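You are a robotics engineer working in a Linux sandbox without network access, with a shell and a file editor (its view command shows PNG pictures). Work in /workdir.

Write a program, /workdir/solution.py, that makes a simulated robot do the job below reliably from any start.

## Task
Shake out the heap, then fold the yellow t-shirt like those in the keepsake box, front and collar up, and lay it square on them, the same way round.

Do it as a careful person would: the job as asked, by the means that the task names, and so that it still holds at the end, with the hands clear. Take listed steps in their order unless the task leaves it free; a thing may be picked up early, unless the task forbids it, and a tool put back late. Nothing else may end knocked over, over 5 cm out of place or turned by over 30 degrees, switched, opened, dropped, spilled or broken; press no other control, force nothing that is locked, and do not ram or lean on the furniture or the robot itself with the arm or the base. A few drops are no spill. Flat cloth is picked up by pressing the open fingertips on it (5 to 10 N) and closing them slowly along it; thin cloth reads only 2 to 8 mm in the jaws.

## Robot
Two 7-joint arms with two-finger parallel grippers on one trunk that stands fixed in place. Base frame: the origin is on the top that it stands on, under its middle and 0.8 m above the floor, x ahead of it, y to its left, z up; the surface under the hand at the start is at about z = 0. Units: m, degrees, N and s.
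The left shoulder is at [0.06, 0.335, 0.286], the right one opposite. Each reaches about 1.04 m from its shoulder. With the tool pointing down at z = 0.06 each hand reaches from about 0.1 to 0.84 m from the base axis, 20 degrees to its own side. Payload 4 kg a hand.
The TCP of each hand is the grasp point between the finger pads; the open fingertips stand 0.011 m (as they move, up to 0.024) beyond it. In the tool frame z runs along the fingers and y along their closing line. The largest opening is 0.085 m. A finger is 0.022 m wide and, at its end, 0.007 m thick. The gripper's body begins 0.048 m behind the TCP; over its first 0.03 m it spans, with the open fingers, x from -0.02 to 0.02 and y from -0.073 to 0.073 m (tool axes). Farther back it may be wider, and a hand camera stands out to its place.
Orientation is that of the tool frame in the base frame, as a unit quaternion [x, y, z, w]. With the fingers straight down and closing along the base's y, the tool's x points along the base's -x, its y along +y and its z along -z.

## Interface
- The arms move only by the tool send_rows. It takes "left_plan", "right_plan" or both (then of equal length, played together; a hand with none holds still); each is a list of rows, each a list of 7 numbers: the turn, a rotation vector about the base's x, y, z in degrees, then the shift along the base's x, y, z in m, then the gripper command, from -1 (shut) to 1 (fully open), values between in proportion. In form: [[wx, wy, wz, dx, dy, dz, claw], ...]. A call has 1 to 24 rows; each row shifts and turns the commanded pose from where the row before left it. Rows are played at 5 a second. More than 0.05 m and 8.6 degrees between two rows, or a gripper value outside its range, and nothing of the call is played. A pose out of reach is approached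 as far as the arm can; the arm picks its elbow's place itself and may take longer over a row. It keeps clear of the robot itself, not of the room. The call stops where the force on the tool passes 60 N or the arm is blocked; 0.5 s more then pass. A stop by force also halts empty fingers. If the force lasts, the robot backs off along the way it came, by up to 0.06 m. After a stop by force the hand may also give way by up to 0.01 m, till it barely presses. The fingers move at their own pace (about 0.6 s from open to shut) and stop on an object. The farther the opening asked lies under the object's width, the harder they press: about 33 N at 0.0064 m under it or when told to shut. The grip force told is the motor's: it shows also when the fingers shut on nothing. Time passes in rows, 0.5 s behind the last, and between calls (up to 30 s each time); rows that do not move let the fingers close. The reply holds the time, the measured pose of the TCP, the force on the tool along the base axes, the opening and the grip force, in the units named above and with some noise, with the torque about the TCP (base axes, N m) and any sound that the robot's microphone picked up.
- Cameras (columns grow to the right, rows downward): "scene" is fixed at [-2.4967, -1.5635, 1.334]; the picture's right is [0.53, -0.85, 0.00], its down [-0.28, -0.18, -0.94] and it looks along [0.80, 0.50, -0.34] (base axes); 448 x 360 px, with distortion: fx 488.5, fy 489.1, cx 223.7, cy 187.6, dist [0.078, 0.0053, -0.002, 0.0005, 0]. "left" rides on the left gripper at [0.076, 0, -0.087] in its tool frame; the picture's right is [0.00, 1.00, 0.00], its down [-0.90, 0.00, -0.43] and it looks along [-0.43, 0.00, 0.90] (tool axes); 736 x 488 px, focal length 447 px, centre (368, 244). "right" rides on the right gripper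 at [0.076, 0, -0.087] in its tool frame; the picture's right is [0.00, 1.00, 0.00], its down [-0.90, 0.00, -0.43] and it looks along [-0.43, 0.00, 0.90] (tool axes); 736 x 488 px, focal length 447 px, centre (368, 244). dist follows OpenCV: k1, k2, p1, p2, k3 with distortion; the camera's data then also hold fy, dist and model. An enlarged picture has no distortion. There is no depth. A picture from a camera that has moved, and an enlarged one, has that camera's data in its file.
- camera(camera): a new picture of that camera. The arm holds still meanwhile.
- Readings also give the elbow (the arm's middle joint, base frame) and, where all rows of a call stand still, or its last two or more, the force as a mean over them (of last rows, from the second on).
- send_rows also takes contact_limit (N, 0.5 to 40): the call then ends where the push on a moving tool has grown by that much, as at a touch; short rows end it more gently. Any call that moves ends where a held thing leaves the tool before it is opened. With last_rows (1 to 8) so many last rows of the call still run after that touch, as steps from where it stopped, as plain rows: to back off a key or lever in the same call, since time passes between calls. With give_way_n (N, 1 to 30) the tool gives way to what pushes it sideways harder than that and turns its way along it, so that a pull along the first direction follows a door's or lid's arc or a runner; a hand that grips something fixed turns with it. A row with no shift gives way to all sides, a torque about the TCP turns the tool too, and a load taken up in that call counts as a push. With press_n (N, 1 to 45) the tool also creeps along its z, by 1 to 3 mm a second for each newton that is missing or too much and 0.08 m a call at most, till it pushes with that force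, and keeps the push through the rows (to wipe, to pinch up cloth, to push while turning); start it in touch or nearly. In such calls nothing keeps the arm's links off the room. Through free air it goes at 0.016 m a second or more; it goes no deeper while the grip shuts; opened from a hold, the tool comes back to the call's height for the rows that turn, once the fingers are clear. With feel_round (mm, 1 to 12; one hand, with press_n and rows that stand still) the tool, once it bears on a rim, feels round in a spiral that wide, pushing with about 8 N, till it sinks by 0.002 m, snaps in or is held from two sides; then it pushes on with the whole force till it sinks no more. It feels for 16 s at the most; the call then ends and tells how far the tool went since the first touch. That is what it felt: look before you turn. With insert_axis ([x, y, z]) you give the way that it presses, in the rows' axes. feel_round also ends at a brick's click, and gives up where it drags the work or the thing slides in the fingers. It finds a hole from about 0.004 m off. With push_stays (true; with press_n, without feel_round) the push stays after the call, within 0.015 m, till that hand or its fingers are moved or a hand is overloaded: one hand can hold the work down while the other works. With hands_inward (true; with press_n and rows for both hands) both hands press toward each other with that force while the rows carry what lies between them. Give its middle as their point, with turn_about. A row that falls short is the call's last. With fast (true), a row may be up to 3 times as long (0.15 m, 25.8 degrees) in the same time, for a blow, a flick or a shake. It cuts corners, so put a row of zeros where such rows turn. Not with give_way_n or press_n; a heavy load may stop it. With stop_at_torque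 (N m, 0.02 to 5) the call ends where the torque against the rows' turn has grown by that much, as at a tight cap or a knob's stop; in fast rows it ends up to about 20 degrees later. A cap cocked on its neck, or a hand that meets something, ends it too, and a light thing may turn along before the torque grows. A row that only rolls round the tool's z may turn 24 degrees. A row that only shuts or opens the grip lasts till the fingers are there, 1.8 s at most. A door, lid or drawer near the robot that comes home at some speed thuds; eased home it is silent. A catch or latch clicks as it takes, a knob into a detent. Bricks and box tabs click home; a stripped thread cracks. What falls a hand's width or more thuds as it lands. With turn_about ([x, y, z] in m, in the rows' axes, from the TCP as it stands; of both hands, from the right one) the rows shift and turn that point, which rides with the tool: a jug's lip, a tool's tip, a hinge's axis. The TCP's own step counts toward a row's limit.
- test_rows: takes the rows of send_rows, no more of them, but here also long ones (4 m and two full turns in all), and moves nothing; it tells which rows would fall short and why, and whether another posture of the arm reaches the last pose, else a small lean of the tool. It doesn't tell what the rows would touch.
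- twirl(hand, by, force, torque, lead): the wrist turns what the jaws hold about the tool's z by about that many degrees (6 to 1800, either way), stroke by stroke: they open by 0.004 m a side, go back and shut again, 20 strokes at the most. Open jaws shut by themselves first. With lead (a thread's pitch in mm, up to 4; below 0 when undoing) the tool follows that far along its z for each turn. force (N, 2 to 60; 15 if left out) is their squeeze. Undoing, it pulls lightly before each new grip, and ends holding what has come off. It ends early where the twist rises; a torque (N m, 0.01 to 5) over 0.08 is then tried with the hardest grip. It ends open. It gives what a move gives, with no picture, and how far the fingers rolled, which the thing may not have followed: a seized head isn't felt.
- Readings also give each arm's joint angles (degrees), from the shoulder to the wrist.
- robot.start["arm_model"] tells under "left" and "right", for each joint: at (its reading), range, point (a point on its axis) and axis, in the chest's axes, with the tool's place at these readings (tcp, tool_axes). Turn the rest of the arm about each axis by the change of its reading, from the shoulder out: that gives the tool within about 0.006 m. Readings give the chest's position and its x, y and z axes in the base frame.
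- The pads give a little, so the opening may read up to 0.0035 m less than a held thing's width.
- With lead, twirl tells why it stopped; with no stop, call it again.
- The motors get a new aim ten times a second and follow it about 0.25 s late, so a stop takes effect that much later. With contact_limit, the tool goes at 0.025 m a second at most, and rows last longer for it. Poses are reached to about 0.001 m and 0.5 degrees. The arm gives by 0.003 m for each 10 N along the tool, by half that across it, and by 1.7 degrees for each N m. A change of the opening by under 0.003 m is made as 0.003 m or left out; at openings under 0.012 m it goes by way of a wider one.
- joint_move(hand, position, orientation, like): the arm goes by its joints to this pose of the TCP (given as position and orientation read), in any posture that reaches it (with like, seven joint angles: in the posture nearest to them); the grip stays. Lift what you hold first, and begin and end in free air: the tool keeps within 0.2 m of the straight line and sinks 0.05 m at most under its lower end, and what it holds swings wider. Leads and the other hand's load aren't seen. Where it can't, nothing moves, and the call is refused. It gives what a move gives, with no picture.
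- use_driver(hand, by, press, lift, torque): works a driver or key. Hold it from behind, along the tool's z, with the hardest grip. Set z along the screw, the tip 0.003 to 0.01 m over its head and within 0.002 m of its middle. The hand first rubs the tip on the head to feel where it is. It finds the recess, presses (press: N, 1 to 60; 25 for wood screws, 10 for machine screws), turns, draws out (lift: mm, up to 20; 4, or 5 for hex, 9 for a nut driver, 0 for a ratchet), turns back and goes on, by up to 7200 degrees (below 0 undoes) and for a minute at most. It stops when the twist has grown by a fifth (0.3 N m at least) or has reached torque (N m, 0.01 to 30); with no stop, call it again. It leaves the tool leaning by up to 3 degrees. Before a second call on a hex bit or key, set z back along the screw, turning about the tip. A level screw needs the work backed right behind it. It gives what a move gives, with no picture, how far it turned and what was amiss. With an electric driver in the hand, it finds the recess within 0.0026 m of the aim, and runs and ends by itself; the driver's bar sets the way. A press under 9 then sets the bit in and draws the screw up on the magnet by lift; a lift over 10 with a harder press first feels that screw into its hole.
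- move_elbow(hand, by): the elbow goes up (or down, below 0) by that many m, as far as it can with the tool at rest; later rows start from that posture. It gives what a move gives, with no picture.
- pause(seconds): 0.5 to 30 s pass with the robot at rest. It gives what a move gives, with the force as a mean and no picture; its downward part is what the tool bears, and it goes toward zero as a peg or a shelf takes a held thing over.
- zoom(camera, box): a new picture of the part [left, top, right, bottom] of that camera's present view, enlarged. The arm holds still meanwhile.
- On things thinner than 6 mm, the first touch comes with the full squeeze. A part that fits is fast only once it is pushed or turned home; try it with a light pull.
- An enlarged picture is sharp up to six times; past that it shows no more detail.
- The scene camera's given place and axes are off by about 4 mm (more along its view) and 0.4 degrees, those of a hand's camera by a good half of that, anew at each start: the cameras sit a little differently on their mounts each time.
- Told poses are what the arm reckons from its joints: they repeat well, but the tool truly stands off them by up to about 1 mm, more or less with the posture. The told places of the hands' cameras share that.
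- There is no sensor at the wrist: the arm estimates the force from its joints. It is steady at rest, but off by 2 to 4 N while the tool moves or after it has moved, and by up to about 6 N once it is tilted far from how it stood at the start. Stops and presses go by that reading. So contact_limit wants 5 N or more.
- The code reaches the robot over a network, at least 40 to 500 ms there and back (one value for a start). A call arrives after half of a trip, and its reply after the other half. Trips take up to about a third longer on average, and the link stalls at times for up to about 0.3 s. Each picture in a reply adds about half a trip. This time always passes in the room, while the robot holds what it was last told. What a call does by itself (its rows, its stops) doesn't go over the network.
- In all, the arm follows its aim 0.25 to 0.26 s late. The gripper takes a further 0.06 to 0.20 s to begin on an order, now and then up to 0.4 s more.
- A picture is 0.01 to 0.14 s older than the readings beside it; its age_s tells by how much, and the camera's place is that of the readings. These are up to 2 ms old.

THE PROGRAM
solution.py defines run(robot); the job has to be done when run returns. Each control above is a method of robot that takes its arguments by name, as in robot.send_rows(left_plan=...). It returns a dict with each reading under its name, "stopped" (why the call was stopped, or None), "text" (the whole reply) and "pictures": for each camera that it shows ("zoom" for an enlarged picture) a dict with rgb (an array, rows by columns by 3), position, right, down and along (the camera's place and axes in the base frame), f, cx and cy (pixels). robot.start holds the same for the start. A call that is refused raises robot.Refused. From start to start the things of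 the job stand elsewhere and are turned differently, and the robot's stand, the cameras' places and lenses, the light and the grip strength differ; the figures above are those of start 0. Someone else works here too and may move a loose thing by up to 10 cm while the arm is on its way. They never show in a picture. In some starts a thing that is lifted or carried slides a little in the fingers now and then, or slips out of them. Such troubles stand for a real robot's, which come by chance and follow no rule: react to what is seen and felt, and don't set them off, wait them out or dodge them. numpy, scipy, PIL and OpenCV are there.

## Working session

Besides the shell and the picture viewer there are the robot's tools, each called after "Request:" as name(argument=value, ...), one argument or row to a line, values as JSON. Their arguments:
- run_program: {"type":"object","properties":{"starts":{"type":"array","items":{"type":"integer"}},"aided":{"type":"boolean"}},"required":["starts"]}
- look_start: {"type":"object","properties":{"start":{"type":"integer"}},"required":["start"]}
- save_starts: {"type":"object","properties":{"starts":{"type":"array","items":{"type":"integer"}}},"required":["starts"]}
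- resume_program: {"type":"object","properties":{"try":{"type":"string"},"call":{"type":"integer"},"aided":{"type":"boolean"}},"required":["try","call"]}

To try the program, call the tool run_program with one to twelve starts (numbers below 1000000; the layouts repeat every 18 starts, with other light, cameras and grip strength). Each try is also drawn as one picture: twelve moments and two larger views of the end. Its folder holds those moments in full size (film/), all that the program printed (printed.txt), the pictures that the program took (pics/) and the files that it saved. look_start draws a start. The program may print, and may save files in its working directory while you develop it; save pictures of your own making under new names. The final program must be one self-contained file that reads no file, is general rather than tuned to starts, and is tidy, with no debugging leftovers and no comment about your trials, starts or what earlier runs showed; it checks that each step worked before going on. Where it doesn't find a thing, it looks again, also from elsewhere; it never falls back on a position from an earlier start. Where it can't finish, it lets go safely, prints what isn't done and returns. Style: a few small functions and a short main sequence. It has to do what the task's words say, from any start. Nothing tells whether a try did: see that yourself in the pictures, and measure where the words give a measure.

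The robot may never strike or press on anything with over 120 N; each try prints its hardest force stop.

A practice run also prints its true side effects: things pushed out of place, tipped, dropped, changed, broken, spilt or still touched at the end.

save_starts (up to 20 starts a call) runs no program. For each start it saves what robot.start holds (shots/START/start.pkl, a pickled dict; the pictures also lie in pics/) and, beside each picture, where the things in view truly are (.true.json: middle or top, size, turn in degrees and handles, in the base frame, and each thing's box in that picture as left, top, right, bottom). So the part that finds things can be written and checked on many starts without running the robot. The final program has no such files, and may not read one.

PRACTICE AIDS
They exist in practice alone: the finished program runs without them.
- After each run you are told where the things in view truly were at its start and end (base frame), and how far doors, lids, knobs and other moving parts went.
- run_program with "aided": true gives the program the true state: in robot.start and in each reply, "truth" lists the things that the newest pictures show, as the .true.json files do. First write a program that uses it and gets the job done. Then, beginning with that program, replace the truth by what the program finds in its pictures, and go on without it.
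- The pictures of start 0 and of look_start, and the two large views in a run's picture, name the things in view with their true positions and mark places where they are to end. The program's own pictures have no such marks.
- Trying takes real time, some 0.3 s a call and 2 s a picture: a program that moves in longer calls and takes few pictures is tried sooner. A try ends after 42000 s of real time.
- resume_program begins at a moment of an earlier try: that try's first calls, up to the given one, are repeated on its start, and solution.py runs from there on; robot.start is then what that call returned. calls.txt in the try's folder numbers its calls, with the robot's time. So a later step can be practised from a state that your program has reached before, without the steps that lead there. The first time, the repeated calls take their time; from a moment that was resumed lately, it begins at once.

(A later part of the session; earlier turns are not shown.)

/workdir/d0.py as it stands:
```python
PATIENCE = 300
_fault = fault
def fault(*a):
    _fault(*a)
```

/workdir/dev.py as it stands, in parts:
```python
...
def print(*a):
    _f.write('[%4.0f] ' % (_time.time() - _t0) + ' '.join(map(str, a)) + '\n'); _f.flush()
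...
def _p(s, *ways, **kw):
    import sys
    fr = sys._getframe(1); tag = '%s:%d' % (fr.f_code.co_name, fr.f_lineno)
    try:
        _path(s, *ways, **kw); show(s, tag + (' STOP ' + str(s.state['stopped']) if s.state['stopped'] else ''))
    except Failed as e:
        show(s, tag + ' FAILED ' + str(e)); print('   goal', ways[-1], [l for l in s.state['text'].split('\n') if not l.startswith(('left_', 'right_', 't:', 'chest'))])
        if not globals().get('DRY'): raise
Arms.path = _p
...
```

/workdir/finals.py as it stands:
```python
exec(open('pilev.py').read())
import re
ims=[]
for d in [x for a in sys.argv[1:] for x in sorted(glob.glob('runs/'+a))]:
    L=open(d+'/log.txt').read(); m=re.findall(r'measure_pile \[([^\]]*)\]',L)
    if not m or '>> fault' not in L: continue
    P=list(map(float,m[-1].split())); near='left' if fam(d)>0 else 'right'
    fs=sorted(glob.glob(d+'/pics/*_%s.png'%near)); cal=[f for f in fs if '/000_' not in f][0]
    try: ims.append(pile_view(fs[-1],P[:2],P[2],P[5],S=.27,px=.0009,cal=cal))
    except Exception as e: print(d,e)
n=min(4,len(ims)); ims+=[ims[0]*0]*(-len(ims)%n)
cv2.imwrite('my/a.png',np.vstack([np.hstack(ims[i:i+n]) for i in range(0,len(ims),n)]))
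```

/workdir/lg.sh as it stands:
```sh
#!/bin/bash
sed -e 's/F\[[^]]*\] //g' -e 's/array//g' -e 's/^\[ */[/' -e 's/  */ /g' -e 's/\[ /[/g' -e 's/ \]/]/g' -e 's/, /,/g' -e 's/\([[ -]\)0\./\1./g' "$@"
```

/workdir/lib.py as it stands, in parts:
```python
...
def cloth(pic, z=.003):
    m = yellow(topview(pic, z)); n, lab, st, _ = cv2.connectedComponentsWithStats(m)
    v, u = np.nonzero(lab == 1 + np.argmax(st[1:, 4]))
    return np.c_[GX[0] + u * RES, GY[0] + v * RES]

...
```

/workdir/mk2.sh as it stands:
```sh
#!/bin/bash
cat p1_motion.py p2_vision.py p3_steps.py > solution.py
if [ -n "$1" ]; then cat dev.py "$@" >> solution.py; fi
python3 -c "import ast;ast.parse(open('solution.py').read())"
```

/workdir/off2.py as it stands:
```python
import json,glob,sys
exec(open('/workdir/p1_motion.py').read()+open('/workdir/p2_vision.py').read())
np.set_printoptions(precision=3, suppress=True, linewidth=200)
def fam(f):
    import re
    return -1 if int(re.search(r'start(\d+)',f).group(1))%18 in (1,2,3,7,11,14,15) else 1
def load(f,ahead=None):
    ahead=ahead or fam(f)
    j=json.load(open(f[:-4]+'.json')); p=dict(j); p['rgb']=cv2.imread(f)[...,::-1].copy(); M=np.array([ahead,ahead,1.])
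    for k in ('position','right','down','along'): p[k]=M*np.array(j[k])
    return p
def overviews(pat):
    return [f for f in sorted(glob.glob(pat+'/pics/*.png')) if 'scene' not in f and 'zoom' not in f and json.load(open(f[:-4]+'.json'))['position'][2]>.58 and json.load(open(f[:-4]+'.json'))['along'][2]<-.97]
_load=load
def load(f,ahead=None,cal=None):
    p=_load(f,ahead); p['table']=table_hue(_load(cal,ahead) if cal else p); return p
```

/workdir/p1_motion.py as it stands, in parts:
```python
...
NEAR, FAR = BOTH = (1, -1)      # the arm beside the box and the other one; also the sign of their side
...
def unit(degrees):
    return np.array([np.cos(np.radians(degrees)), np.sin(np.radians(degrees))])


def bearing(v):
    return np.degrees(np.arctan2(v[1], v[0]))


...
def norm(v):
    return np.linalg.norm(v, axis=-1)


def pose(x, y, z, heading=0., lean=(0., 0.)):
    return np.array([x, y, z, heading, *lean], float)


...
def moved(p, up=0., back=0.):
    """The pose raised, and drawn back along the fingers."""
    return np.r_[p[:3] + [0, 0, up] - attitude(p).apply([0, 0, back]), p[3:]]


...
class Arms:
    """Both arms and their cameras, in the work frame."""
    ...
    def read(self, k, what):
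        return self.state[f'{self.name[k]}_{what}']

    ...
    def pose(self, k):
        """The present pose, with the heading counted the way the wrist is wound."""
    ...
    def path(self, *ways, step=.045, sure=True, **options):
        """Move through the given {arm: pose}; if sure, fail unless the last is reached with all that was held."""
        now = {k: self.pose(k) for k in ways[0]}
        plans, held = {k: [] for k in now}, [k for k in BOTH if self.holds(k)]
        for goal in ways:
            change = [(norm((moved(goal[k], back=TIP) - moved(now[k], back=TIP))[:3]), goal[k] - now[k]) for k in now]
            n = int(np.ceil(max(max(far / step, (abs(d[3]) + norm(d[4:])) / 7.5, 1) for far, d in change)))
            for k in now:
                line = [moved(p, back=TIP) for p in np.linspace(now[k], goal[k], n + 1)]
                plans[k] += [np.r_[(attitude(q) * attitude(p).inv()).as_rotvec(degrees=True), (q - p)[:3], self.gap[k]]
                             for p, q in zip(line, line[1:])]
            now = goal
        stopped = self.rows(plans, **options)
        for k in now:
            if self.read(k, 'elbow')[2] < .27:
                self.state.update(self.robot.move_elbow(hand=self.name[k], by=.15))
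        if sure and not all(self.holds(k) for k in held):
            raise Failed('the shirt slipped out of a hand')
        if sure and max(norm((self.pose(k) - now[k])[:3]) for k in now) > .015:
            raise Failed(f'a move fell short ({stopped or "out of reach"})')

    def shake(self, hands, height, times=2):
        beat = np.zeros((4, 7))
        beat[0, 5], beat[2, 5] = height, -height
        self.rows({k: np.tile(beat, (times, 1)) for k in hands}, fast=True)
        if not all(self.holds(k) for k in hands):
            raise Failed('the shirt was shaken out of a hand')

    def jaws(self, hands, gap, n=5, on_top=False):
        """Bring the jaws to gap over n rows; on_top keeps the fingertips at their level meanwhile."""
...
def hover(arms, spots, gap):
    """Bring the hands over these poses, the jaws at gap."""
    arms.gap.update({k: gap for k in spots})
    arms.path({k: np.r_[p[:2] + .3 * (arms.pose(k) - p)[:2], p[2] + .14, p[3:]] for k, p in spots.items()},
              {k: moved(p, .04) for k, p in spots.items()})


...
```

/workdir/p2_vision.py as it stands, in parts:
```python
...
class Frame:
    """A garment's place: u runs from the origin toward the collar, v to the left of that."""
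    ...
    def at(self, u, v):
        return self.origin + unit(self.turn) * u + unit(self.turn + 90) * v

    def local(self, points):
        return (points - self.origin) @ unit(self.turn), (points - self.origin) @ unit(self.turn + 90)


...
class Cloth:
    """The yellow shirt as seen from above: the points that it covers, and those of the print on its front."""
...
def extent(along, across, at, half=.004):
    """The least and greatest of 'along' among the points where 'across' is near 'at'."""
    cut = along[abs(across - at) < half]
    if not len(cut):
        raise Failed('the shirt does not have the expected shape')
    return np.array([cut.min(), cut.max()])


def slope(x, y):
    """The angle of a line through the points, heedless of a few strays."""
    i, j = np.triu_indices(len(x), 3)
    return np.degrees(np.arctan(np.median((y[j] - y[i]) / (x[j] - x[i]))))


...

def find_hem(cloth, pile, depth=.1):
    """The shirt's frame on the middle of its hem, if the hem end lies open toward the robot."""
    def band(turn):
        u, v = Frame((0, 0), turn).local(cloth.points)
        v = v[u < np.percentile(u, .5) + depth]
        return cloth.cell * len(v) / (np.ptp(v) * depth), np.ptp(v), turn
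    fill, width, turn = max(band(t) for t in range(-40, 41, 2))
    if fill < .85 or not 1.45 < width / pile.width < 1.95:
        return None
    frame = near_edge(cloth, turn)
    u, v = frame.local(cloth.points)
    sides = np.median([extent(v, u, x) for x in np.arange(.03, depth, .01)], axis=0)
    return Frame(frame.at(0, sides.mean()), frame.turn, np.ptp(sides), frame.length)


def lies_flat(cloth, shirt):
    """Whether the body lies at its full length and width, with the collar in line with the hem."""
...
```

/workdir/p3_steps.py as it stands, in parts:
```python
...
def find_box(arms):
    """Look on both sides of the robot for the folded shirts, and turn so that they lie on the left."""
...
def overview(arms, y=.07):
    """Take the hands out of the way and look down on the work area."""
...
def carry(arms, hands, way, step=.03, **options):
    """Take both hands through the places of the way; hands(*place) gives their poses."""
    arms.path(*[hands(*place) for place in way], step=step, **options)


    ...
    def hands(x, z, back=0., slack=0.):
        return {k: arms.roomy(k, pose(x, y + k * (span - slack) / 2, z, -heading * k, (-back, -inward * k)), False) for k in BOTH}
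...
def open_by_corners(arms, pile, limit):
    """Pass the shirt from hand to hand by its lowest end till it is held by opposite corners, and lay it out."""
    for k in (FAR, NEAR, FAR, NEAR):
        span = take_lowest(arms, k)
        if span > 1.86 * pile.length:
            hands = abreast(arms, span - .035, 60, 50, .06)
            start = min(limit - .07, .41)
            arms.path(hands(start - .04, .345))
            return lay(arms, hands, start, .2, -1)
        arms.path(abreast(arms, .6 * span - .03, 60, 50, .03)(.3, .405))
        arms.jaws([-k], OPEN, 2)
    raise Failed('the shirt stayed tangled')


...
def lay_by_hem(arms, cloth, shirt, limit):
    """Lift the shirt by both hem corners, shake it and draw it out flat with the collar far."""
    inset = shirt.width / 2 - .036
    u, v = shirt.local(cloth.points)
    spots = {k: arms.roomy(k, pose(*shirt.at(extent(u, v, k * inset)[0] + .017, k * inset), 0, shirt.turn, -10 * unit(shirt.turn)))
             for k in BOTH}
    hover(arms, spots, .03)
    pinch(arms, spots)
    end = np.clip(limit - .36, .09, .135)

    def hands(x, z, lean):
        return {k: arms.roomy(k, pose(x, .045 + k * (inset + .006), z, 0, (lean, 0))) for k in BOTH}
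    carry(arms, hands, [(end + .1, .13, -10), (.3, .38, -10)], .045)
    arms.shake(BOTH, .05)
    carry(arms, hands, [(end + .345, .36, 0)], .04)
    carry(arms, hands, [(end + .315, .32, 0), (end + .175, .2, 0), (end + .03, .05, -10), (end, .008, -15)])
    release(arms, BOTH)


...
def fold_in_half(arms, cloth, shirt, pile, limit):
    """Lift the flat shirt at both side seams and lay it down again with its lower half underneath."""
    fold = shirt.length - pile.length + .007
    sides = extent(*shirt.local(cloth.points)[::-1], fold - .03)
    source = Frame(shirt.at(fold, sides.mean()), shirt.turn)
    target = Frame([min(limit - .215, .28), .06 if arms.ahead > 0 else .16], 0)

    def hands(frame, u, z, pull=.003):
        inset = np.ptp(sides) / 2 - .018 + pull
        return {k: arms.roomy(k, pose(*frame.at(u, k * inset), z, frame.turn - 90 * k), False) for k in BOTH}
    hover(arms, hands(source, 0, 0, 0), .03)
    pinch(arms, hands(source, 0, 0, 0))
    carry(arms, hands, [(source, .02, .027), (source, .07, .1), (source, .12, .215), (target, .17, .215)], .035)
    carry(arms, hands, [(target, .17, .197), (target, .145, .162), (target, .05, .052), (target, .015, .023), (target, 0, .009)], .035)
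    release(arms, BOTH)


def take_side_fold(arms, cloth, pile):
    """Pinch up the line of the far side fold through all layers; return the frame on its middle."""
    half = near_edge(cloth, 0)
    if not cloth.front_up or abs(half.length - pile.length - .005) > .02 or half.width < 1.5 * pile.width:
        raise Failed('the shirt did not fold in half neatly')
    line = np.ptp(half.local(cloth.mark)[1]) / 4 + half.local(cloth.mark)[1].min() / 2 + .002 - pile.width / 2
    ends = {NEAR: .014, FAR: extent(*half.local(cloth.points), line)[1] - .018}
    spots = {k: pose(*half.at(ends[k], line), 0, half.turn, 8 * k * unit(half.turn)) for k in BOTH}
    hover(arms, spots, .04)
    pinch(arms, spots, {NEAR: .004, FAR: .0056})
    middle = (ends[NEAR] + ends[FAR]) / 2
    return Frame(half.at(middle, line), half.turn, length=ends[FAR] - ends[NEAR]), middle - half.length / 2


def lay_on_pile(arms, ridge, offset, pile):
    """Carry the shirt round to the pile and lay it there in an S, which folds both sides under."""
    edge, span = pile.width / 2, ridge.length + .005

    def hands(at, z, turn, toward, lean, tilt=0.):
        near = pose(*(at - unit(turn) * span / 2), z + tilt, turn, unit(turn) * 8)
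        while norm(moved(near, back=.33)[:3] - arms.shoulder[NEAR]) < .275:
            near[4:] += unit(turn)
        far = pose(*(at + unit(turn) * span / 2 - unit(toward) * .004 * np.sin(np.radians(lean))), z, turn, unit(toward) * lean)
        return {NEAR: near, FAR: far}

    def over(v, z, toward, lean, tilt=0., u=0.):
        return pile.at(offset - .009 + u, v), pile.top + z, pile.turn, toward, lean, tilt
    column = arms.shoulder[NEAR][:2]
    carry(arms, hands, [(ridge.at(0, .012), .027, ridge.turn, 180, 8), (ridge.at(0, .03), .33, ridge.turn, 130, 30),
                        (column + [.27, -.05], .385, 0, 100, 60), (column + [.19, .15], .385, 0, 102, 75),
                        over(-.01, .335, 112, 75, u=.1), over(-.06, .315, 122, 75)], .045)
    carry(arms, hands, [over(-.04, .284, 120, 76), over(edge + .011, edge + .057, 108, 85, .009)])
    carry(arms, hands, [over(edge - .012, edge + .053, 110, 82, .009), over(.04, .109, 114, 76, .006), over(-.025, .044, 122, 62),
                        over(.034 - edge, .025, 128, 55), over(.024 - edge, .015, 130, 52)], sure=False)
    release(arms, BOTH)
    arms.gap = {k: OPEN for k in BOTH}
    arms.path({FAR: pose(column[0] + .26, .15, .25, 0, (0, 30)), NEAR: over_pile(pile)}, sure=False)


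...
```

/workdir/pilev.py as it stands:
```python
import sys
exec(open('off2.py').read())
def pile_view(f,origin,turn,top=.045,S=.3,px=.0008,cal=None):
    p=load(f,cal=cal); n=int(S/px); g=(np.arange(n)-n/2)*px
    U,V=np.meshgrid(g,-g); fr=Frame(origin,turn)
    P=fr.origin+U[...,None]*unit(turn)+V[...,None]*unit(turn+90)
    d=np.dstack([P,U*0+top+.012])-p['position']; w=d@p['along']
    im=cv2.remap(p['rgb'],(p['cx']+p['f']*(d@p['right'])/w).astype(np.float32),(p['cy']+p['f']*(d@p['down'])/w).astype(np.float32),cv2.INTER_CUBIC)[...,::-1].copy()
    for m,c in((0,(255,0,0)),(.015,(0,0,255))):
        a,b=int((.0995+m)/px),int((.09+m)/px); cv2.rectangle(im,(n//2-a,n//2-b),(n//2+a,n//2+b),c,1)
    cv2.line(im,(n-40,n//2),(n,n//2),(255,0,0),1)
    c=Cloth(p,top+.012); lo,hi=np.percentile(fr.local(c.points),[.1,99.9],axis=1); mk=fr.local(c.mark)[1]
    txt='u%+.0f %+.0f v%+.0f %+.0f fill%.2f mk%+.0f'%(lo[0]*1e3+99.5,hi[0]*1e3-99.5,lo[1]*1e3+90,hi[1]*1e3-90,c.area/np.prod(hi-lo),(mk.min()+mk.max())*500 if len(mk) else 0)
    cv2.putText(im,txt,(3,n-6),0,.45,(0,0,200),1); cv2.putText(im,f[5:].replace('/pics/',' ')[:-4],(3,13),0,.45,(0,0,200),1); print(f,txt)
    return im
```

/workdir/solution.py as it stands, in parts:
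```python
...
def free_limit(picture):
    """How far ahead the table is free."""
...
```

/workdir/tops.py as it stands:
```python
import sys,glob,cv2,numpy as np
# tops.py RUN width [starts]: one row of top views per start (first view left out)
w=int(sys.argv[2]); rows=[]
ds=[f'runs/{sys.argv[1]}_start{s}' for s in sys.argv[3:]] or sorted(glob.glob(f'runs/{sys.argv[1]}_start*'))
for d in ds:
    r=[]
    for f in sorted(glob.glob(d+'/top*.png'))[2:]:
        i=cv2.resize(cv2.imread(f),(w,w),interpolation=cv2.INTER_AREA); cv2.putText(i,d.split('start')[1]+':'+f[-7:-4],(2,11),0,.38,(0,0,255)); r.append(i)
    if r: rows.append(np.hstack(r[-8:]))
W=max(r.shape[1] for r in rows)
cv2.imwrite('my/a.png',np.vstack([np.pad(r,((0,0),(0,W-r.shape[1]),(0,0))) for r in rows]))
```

View /workdir/my/a.png

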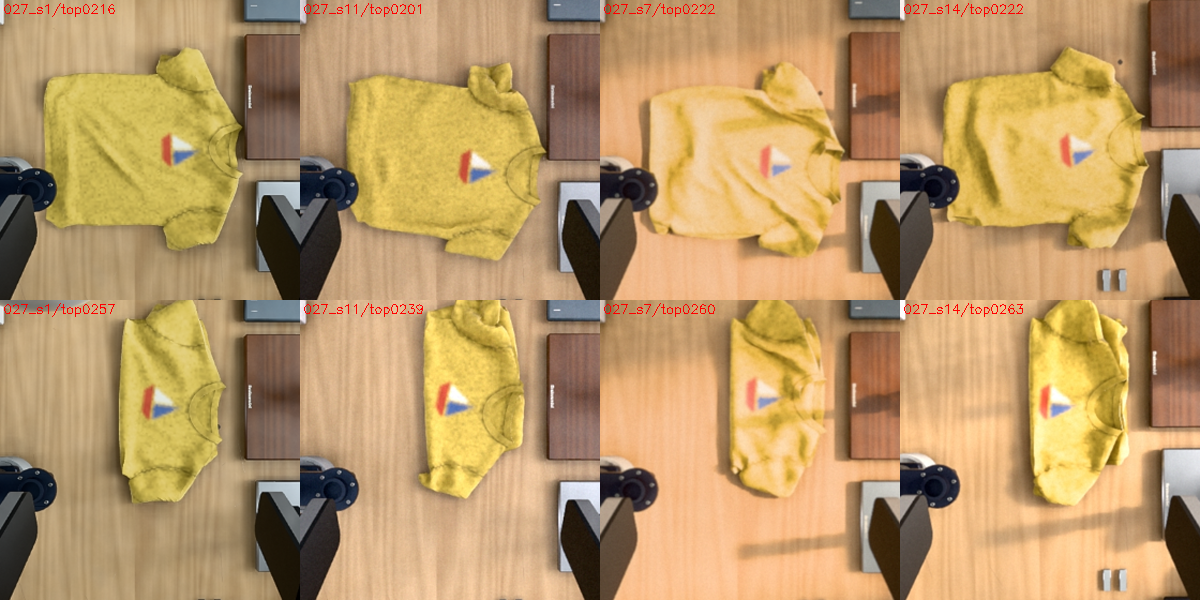

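```bash
cd /workdir; python3 - <<'E'
s=open('p2_vision.py').read()
a=s.index('def slope'); b=s.index('def find_hem')
s=s[:a]+'''def straight(x, y):
    """The angle and height of the long line that most of the points lie on."""
    i, j = np.triu_indices(len(x), len(x) * 2 // 3)
    rise = (y[j] - y[i]) / (x[j] - x[i])
    height = y[i] - rise * x[i]
    best = np.minimum(abs(y - height[:, None] - np.outer(rise, x)), .004).sum(1).argmin()
    return np.degrees(np.arctan(rise[best])), height[best]


def near_edge(cloth, turn):
    """The frame on the middle of the cloth's straight edge that faces away from about this direction."""
    frame = Frame(cloth.points.mean(0), turn)
    for _ in range(2):
        u, v = frame.local(cloth.points)
        low, high = extent(v, u, np.percentile(u, 1) + .04)
        places = np.linspace(low + .02, high - .02, 25)
        angle, edge = straight(places, np.array([extent(u, v, x)[0] for x in places]))
        frame = Frame(frame.at(edge, 0), frame.turn - angle)
    u, v = frame.local(cloth.points)
    sides = extent(v, u, .018)
    return Frame(frame.at(0, sides.mean()), frame.turn, np.ptp(sides), u.max())


'''+s[b:]
open('p2_vision.py','w').write(s)
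E
python3 - <<'E'
exec(open('off2.py').read())
pile=Frame((0,0),0,.172,.19); ims=[]
for d in sorted(glob.glob('runs/027_start*'))+['runs/026_start0','runs/026_start10','runs/026_start13']:
    fs=overviews(d); out=[]
    for f in fs[3:]:
        p=load(f,cal=fs[0]); c=Cloth(p,.006)
        try: h=find_hem(c,pile); n=near_edge(c,0)
        except Failed as e: out.append('X'); continue
        if h and h.length>.33:
            u,v=h.local(c.points); U=np.arange(.03,.17,.005); sd=np.array([extent(v,u,x) for x in U]); side=straight(U,sd.mean(1))[0]
            out.append('FLAT t%.1f side%+.1f w%.3f l%.3f %s mk%.1f'%(h.turn,side,h.width,h.length,lies_flat(c,h),c.cell*len(c.mark)*1e4))
        elif n.length<.22: out.append('half t%.1f w%.3f l%.3f'%(n.turn,n.width,n.length))
        elif h: out.append('hem t%.1f w%.3f'%(h.turn,h.width))
    print(d[5:],' | '.join(out))
E
```

```text
027_start1 hem t-0.9 w0.295 | FLAT t1.6 side-1.7 w0.285 l0.370 True mk19.0 | half t-1.9 w0.312 l0.196
027_start10 
027_start11 hem t-2.1 w0.297 | FLAT t2.5 side-10.6 w0.289 l0.370 True mk18.2 | half t1.6 w0.339 l0.187
027_start13 hem t-0.4 w0.289 | FLAT t-3.0 side+5.5 w0.272 l0.365 True mk17.9 | half t-0.2 w0.310 l0.182
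027_start14 hem t2.2 w0.297 | FLAT t2.4 side+0.8 w0.278 l0.380 True mk16.9 | half t1.1 w0.336 l0.187
027_start3 hem t-0.7 w0.287 | FLAT t-4.0 side+10.0 w0.295 l0.354 False mk20.8 | FLAT t-4.8 side+10.0 w0.274 l0.354 True mk19.9 | half t-0.0 w0.319 l0.196
027_start7 hem t-1.9 w0.288 | FLAT t-0.0 side-1.6 w0.275 l0.365 True mk14.4 | half t-0.2 w0.301 l0.178
027_start9 hem t-9.8 w0.296 | FLAT t1.2 side-5.8 w0.278 l0.376 True mk18.0 | half t-1.1 w0.312 l0.199
026_start0 hem t2.9 w0.294 | FLAT t5.3 side+5.1 w0.291 l0.389 True mk19.3 | half t0.0 w0.309 l0.197
026_start10 hem t1.7 w0.294 | FLAT t0.1 side-1.3 w0.282 l0.364 True mk18.7 | half t1.3 w0.296 l0.186 | half t13.2 w0.055 l0.059 | X | half t-11.5 w0.219 l0.186
026_start13 hem t-2.9 w0.286 | FLAT t1.6 side+3.1 w0.288 l0.387 True mk17.9 | half t-20.6 w0.141 l0.156 | half t44.2 w0.137 l0.194 | half t16.5 w0.138 l0.174
```

```bash
cd /workdir && python3 - <<'E'
s=open('p3_steps.py').read()
def sub(a,b):
    global s
    assert s.count(a)==1,a
    s=s.replace(a,b)
sub("span > 1.86 * pile.length","span > 1.76 * pile.length")
sub("""    carry(arms, hands, [(end + .1, .13, -10), (.3, .38, -10)], .045)
    arms.shake(BOTH, .05)
    carry(arms, hands, [(end + .345, .36, 0)], .04)
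    carry(arms, hands, [(end + .315, .32, 0), (end + .175, .2, 0), (end + .03, .05, -10), (end, .008, -15)])
""","""    carry(arms, hands, [(end + .1, .13, -10), (.38, .42, 30)], .045)
    arms.shake(BOTH, .09)
    carry(arms, hands, [(end + .37, .365, 15)], .03)
    carry(arms, hands, [(end + .33, .32, 10), (end + .19, .19, 0), (end + .05, .052, -10), (end + .02, .016, -13), (end, .008, -15)])
""")
sub("fold = shirt.length - pile.length + .007","fold = shirt.length - pile.length + .001")
sub("def hands(frame, u, z, pull=.003)","def hands(frame, u, z, pull=.005)")
sub("line)[1] - .018}","line)[1] - .021}")
sub("{NEAR: .004, FAR: .0056}","{NEAR: .002, FAR: .0055}")
sub("""        return pile.at(offset - .009 + u, v), pile.top + z, pile.turn, toward, lean, tilt
    column = arms.shoulder[NEAR][:2]
""","""        far = pile.at(offset + u + span / 2, v) - column
        clear = bearing(far) + np.degrees(np.arcsin(min(.95, .128 / norm(far))))       # the far hand passes the near arm's column
        return pile.at(offset - .005 + u, v), pile.top + z, pile.turn, max(toward, clear * (z < .3)), lean, tilt
""")
sub("    edge, span = pile.width / 2, ridge.length + .005\n","    edge, span, column = pile.width / 2, ridge.length + .005, arms.shoulder[NEAR][:2]\n")
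open('p3_steps.py','w').write(s)
s=open('p1_motion.py').read()
sub("[2] < .27:\n                self.state","[2] < .22:\n                self.state")
open('p1_motion.py','w').write(s)
s=open('dev.py').read()
sub("""if s.state['stopped'] else ''))
""","""if s.state['stopped'] else ''))
        if 'out of reach' in s.state['text'] or 'leant' in s.state['text']: print('>> SHORT', tag, [l[:230] for l in s.state['text'].split('\\n') if 'out of reach' in l or 'leant' in l])
""")
open('dev.py','w').write(s)
E
cat > d1.py <<'E'
DRY = True
Arms.holds = lambda s, k: False
Arms.shake = lambda s, hands, h, times=2: (s.path({k: moved(s.pose(k), h) for k in hands}), s.path({k: moved(s.pose(k), -h) for k in hands}))
_p2 = Arms.path
def _p3(s, *ways, **kw):
    for w in ways: _p2(s, {k: np.r_[p[:2], max(p[2], .075 if p[0] < .2 and p[1] < .36 else .012), p[3:]] for k, p in w.items()}, **kw)
Arms.path = _p3
def pinch(arms, spots, least=None):
    arms.path(spots); arms.jaws(spots, 0, 2)
class Fake:
    def __init__(s, x0, x1, y0, y1): s.points = np.dstack(np.meshgrid(np.arange(x0, x1, .002), np.arange(y0, y1, .002))).reshape(-1, 2)
def run(robot):
    arms = Arms(robot); pile = find_box(arms); A = arms.ahead > 0
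    limit = free_limit(overview(arms))
    print('>> HEM'); lay_by_hem(arms, Fake(limit - .35, .4, -.08, .21), Frame([limit - .35, .065], 0, .29, .28), limit)
    overview(arms)
    for P in ([(.026, .526), (.081, .524), (.03, .575), (.081, .575), (.01, .505), (.06, .6)] if A else [(-.024, .526), (-.025, .577), (-.045, .505), (0, .6)]):
        pile = Frame(P, 1.2, .171, .189, .047); print('>> PILE', P)
        ridge = Frame([.345 if A else .295, -.03 if A else .07], 0, length=.15)
        spots = {k: pose(*ridge.at(-k * .075, 0), 0, 0, 8 * k * unit(0)) for k in BOTH}
        hover(arms, spots, .04); pinch(arms, spots)
        lay_on_pile(arms, ridge, -.008, pile); overview(arms)
E
./mk2.sh d1.py; python3 -c "
import solution; print(solution.DRY)"; rm -f log.txt
```

```text
True
```

Request:
run_program(
  starts=[5,2],
  aided=false,
)

```text
start 5: the program ran to its end; ended at 383 s after 220 calls; force stops 0; side effects: none; picture: runs/028_start5/film.png
truly, at the start (base frame, m): small yellow t-shirt middle [0.103, 0.176, 0.023], its own corners (two of the hem, then the upper outer ends) [[0.186, 0.213, 0.002], [0.105, 0.256, 0.015], [0.03, 0.251, 0.011], [0.157, 0.083, 0.001]], the middle of its top edge [-0.009, 0.187, 0.015], 24% lying open; rubber stamp middle [0.42, 0.51, 0.039], turned 90.0 degrees; label printer print key middle [0.484, 0.597, 0.029], slid to -0.0 (shut 0.0, open 0.003); loan card middle [0.28, 0.5, 0.001], turned -180.0 degrees; label printer delete key middle [0.538, 0.597, 0.029], slid to -0.0 (shut 0.0, open 0.003); label printer r key middle [0.511, 0.628, 0.029], slid to -0.0 (shut 0.0, open 0.003); label printer z key middle [0.484, 0.651, 0.029], slid to -0.0 (shut 0.0, open 0.003); booklet stapler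 lever middle [0.67, -0.08, 0.102], turned to -0.0 degrees (shut 0.0, open 48.0); embossing press lever middle [0.676, 0.16, 0.118], turned to -0.0 degrees (shut 0.0, open 48.0); label printer i key middle [0.538, 0.628, 0.029], slid to -0.0 (shut 0.0, open 0.003); label printer q key middle [0.511, 0.651, 0.029], slid to -0.0 (shut 0.0, open 0.003); label printer y key middle [0.484, 0.673, 0.029], slid to -0.0 (shut 0.0, open 0.003); ink pad middle [0.32, 0.63, 0.008], turned -90.0 degrees; hole punch lever middle [0.688, 0.42, 0.114], turned to -0.0 degrees (shut 0.0, open 48.0); label printer h key middle [0.538, 0.651, 0.029], slid to -0.0 (shut 0.0, open 0.003); label printer p key middle [0.511, 0.673, 0.029], slid to -0.0 (shut 0.0, open 0.003)
truly, at the end (base frame, m): small yellow t-shirt middle [0.103, 0.176, 0.023], its own corners (two of the hem, then the upper outer ends) [[0.186, 0.213, 0.002], [0.105, 0.256, 0.015], [0.03, 0.251, 0.011], [0.157, 0.083, 0.001]], the middle of its top edge [-0.009, 0.187, 0.015], 24% lying open; eyelet press lever middle [0.644, -0.32, 0.13], turned to -0.0 degrees (shut 0.0, open 48.0); staple strip middle [0.46, -0.24, 0.003], turned 90.0 degrees; staple strip middle [0.49, -0.24, 0.003], turned 90.0 degrees; embossing press lever middle [0.676, 0.16, 0.118], turned to -0.0 degrees (shut 0.0, open 48.0); hole punch lever middle [0.688, 0.42, 0.114], turned to -0.0 degrees (shut 0.0, open 48.0); booklet stapler lever middle [0.67, -0.08, 0.102], turned to -0.0 degrees (shut 0.0, open 48.0); booklet middle [0.3, -0.36, 0.003], turned -97.0 degrees; eyelet press middle [0.648, -0.32, 0.05], turned -90.0 degrees; booklet middle [0.3, -0.36, 0.001], turned -86.0 degrees; embossing press middle [0.647, 0.16, 0.036], turned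 -90.0 degrees; pencil sharpener middle [0.6, -0.5, 0.063], turned -90.0 degrees; rubber stamp middle [0.42, 0.51, 0.039], turned 90.0 degrees; shavings drawer middle [0.564, -0.5, 0.028], slid to 0.0 (shut 0.0, open 0.052); hole punch middle [0.647, 0.42, 0.034], turned -90.0 degrees; sharpener crank middle [0.6, -0.559, 0.122], turned to 0.0 degrees (shut 0.0, open 360.0)
truly, parts that move: label printer print key slides from 0 (shut) to 3 (open) mm: -0 at the start, -0 to -0 on the way, -0 at the end; label printer delete key slides from 0 (shut) to 3 (open) mm: -0 at the start, -0 to -0 on the way, -0 at the end; label printer r key slides from 0 (shut) to 3 (open) mm: -0 at the start, -0 to -0 on the way, -0 at the end; label printer z key slides from 0 (shut) to 3 (open) mm: -0 at the start, -0 to -0 on the way, -0 at the end; booklet stapler lever turns from 0 (shut) to 48 (open) degrees: -0 at the start, -0 to -0 on the way, -0 at the end; embossing press lever turns from 0 (shut) to 48 (open) degrees: -0 at the start, -0 to -0 on the way, -0 at the end; label printer i key slides from 0 (shut) to 3 (open) mm: -0 at the start, -0 to -0 on the way, -0 at the end; label printer q key slides from 0 (shut) to 3 (open) mm: -0 at the start, -0 to -0 on the way, -0 at the end

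start 2: the program ran to its end; ended at 415 s after 168 calls; force stops 0; side effects: none; picture: runs/028_start2/film.png
truly, at the start (base frame, m): small yellow t-shirt middle [-0.03, -0.184, 0.023], its own corners (two of the hem, then the upper outer ends) [[-0.116, -0.215, 0.002], [-0.039, -0.264, 0.015], [0.036, -0.264, 0.011], [-0.078, -0.088, 0.001]], the middle of its top edge [0.08, -0.204, 0.015], 24% lying open
truly, at the end (base frame, m): small yellow t-shirt middle [-0.03, -0.184, 0.023], its own corners (two of the hem, then the upper outer ends) [[-0.116, -0.215, 0.002], [-0.039, -0.264, 0.015], [0.036, -0.264, 0.011], [-0.078, -0.088, 0.001]], the middle of its top edge [0.08, -0.204, 0.015], 24% lying open; eyelet press lever middle [-0.543, 0.32, 0.13], turned to -0.0 degrees (shut 0.0, open 48.0); staple strip middle [-0.36, 0.24, 0.003], turned -90.0 degrees; staple strip middle [-0.39, 0.24, 0.003], turned -90.0 degrees; embossing press lever middle [-0.576, -0.16, 0.118], turned to -0.0 degrees (shut 0.0, open 48.0); booklet stapler lever middle [-0.57, 0.08, 0.102], turned to -0.0 degrees (shut 0.0, open 48.0); booklet middle [-0.2, 0.36, 0.003], turned 83.0 degrees; embossing press middle [-0.548, -0.16, 0.036], turned 90.0 degrees; hole punch lever middle [-0.588, -0.42, 0.114], turned to -0.0 degrees (shut 0.0, open 48.0); eyelet press middle [-0.547, 0.32, 0.05], turned 90.0 degrees; booklet stapler middle [-0.547, 0.08, 0.034], turned 90.0 degrees; rubber stamp middle [-0.32, -0.51, 0.039], turned -90.0 degrees; pencil sharpener middle [-0.5, 0.5, 0.063], turned 90.0 degrees; shavings drawer middle [-0.463, 0.5, 0.028], slid to 0.0 (shut 0.0, open 0.052); hole punch middle [-0.548, -0.42, 0.034], turned 90.0 degrees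; ball of twine middle [-0.665, 0.21, 0.035], turned -90.0 degrees
truly, parts that move: embossing press lever turns from 0 (shut) to 48 (open) degrees: -0 at the start, -0 to -0 on the way, -0 at the end; hole punch lever turns from 0 (shut) to 48 (open) degrees: -0 at the start, -0 to -0 on the way, -0 at the end; booklet stapler lever turns from 0 (shut) to 48 (open) degrees: -0 at the start, -0 to -0 on the way, -0 at the end; eyelet press lever turns from 0 (shut) to 48 (open) degrees: -0 at the start, -0 to -0 on the way, -0 at the end; shavings drawer slides from 0 (shut) to 52 (open) mm: 0 at the start, 0 to 0 on the way, 0 at the end; label printer print key slides from 0 (shut) to 3 (open) mm: -0 at the start, -0 to -0 on the way, -0 at the end; tape lid turns from 0 (shut) to 105 (open) degrees: -0 at the start, -0 to -0 on the way, -0 at the end; label printer switch turns from 0 (shut) to 24 (open) degrees: 0 at the start, 0 to 0 on the way, 0 at the end
```

```bash
cd /workdir; for s in 5 2; do ./lg.sh runs/028_start$s/log.txt | grep -E 'PILE|HEM|SHORT|FAILED' | cut -c1-330; grep -o 'e0\.[0-9]*' runs/028_start$s/log.txt | sort | head -1; grep -c move_elbow runs/028_start$s/calls.txt; done
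```

```text
[30] >> HEM
[74] >> PILE (0.026,0.526)
[122] >> PILE (0.081,0.524)
[175] >> PILE (0.03,0.575)
[226] >> PILE (0.081,0.575)
[276] >> PILE (0.01,0.505)
[331] >> PILE (0.06,0.6)
e0.23
0
[63] >> HEM
[114] >> PILE (-.024,0.526)
[181] >> PILE (-.025,0.577)
[252] >> PILE (-.045,0.505)
[322] >> PILE (0,0.6)
[361] _p3:830 FAILED a move fell short (out of reach) t 367.7 +1:[-.091 .674 .216][1 8 0] gap0.0 e0.69 q[129,-13,-143,108,0,62,-92] -1:[.064 .667 .216][1 -29 78] gap0.0 e0.24 q[-66,-95,-57,15,-50,33,35]
[363] >> SHORT _p3:830 ["left hand out of reach,approached as far as the arm can: row 1 (row 1: the arm would meet the robot's body; short by .015 m and 1.0 degrees)"]
e0.22
0
```

```bash
cd /workdir; sed -i 's/PATIENCE = 300/PATIENCE = 400/' d0.py && ./mk2.sh d0.py; python3 -c "
import solution; print(solution.PATIENCE, hasattr(solution,'DRY'))"; rm -f log.txt
```

```text
400 False
```

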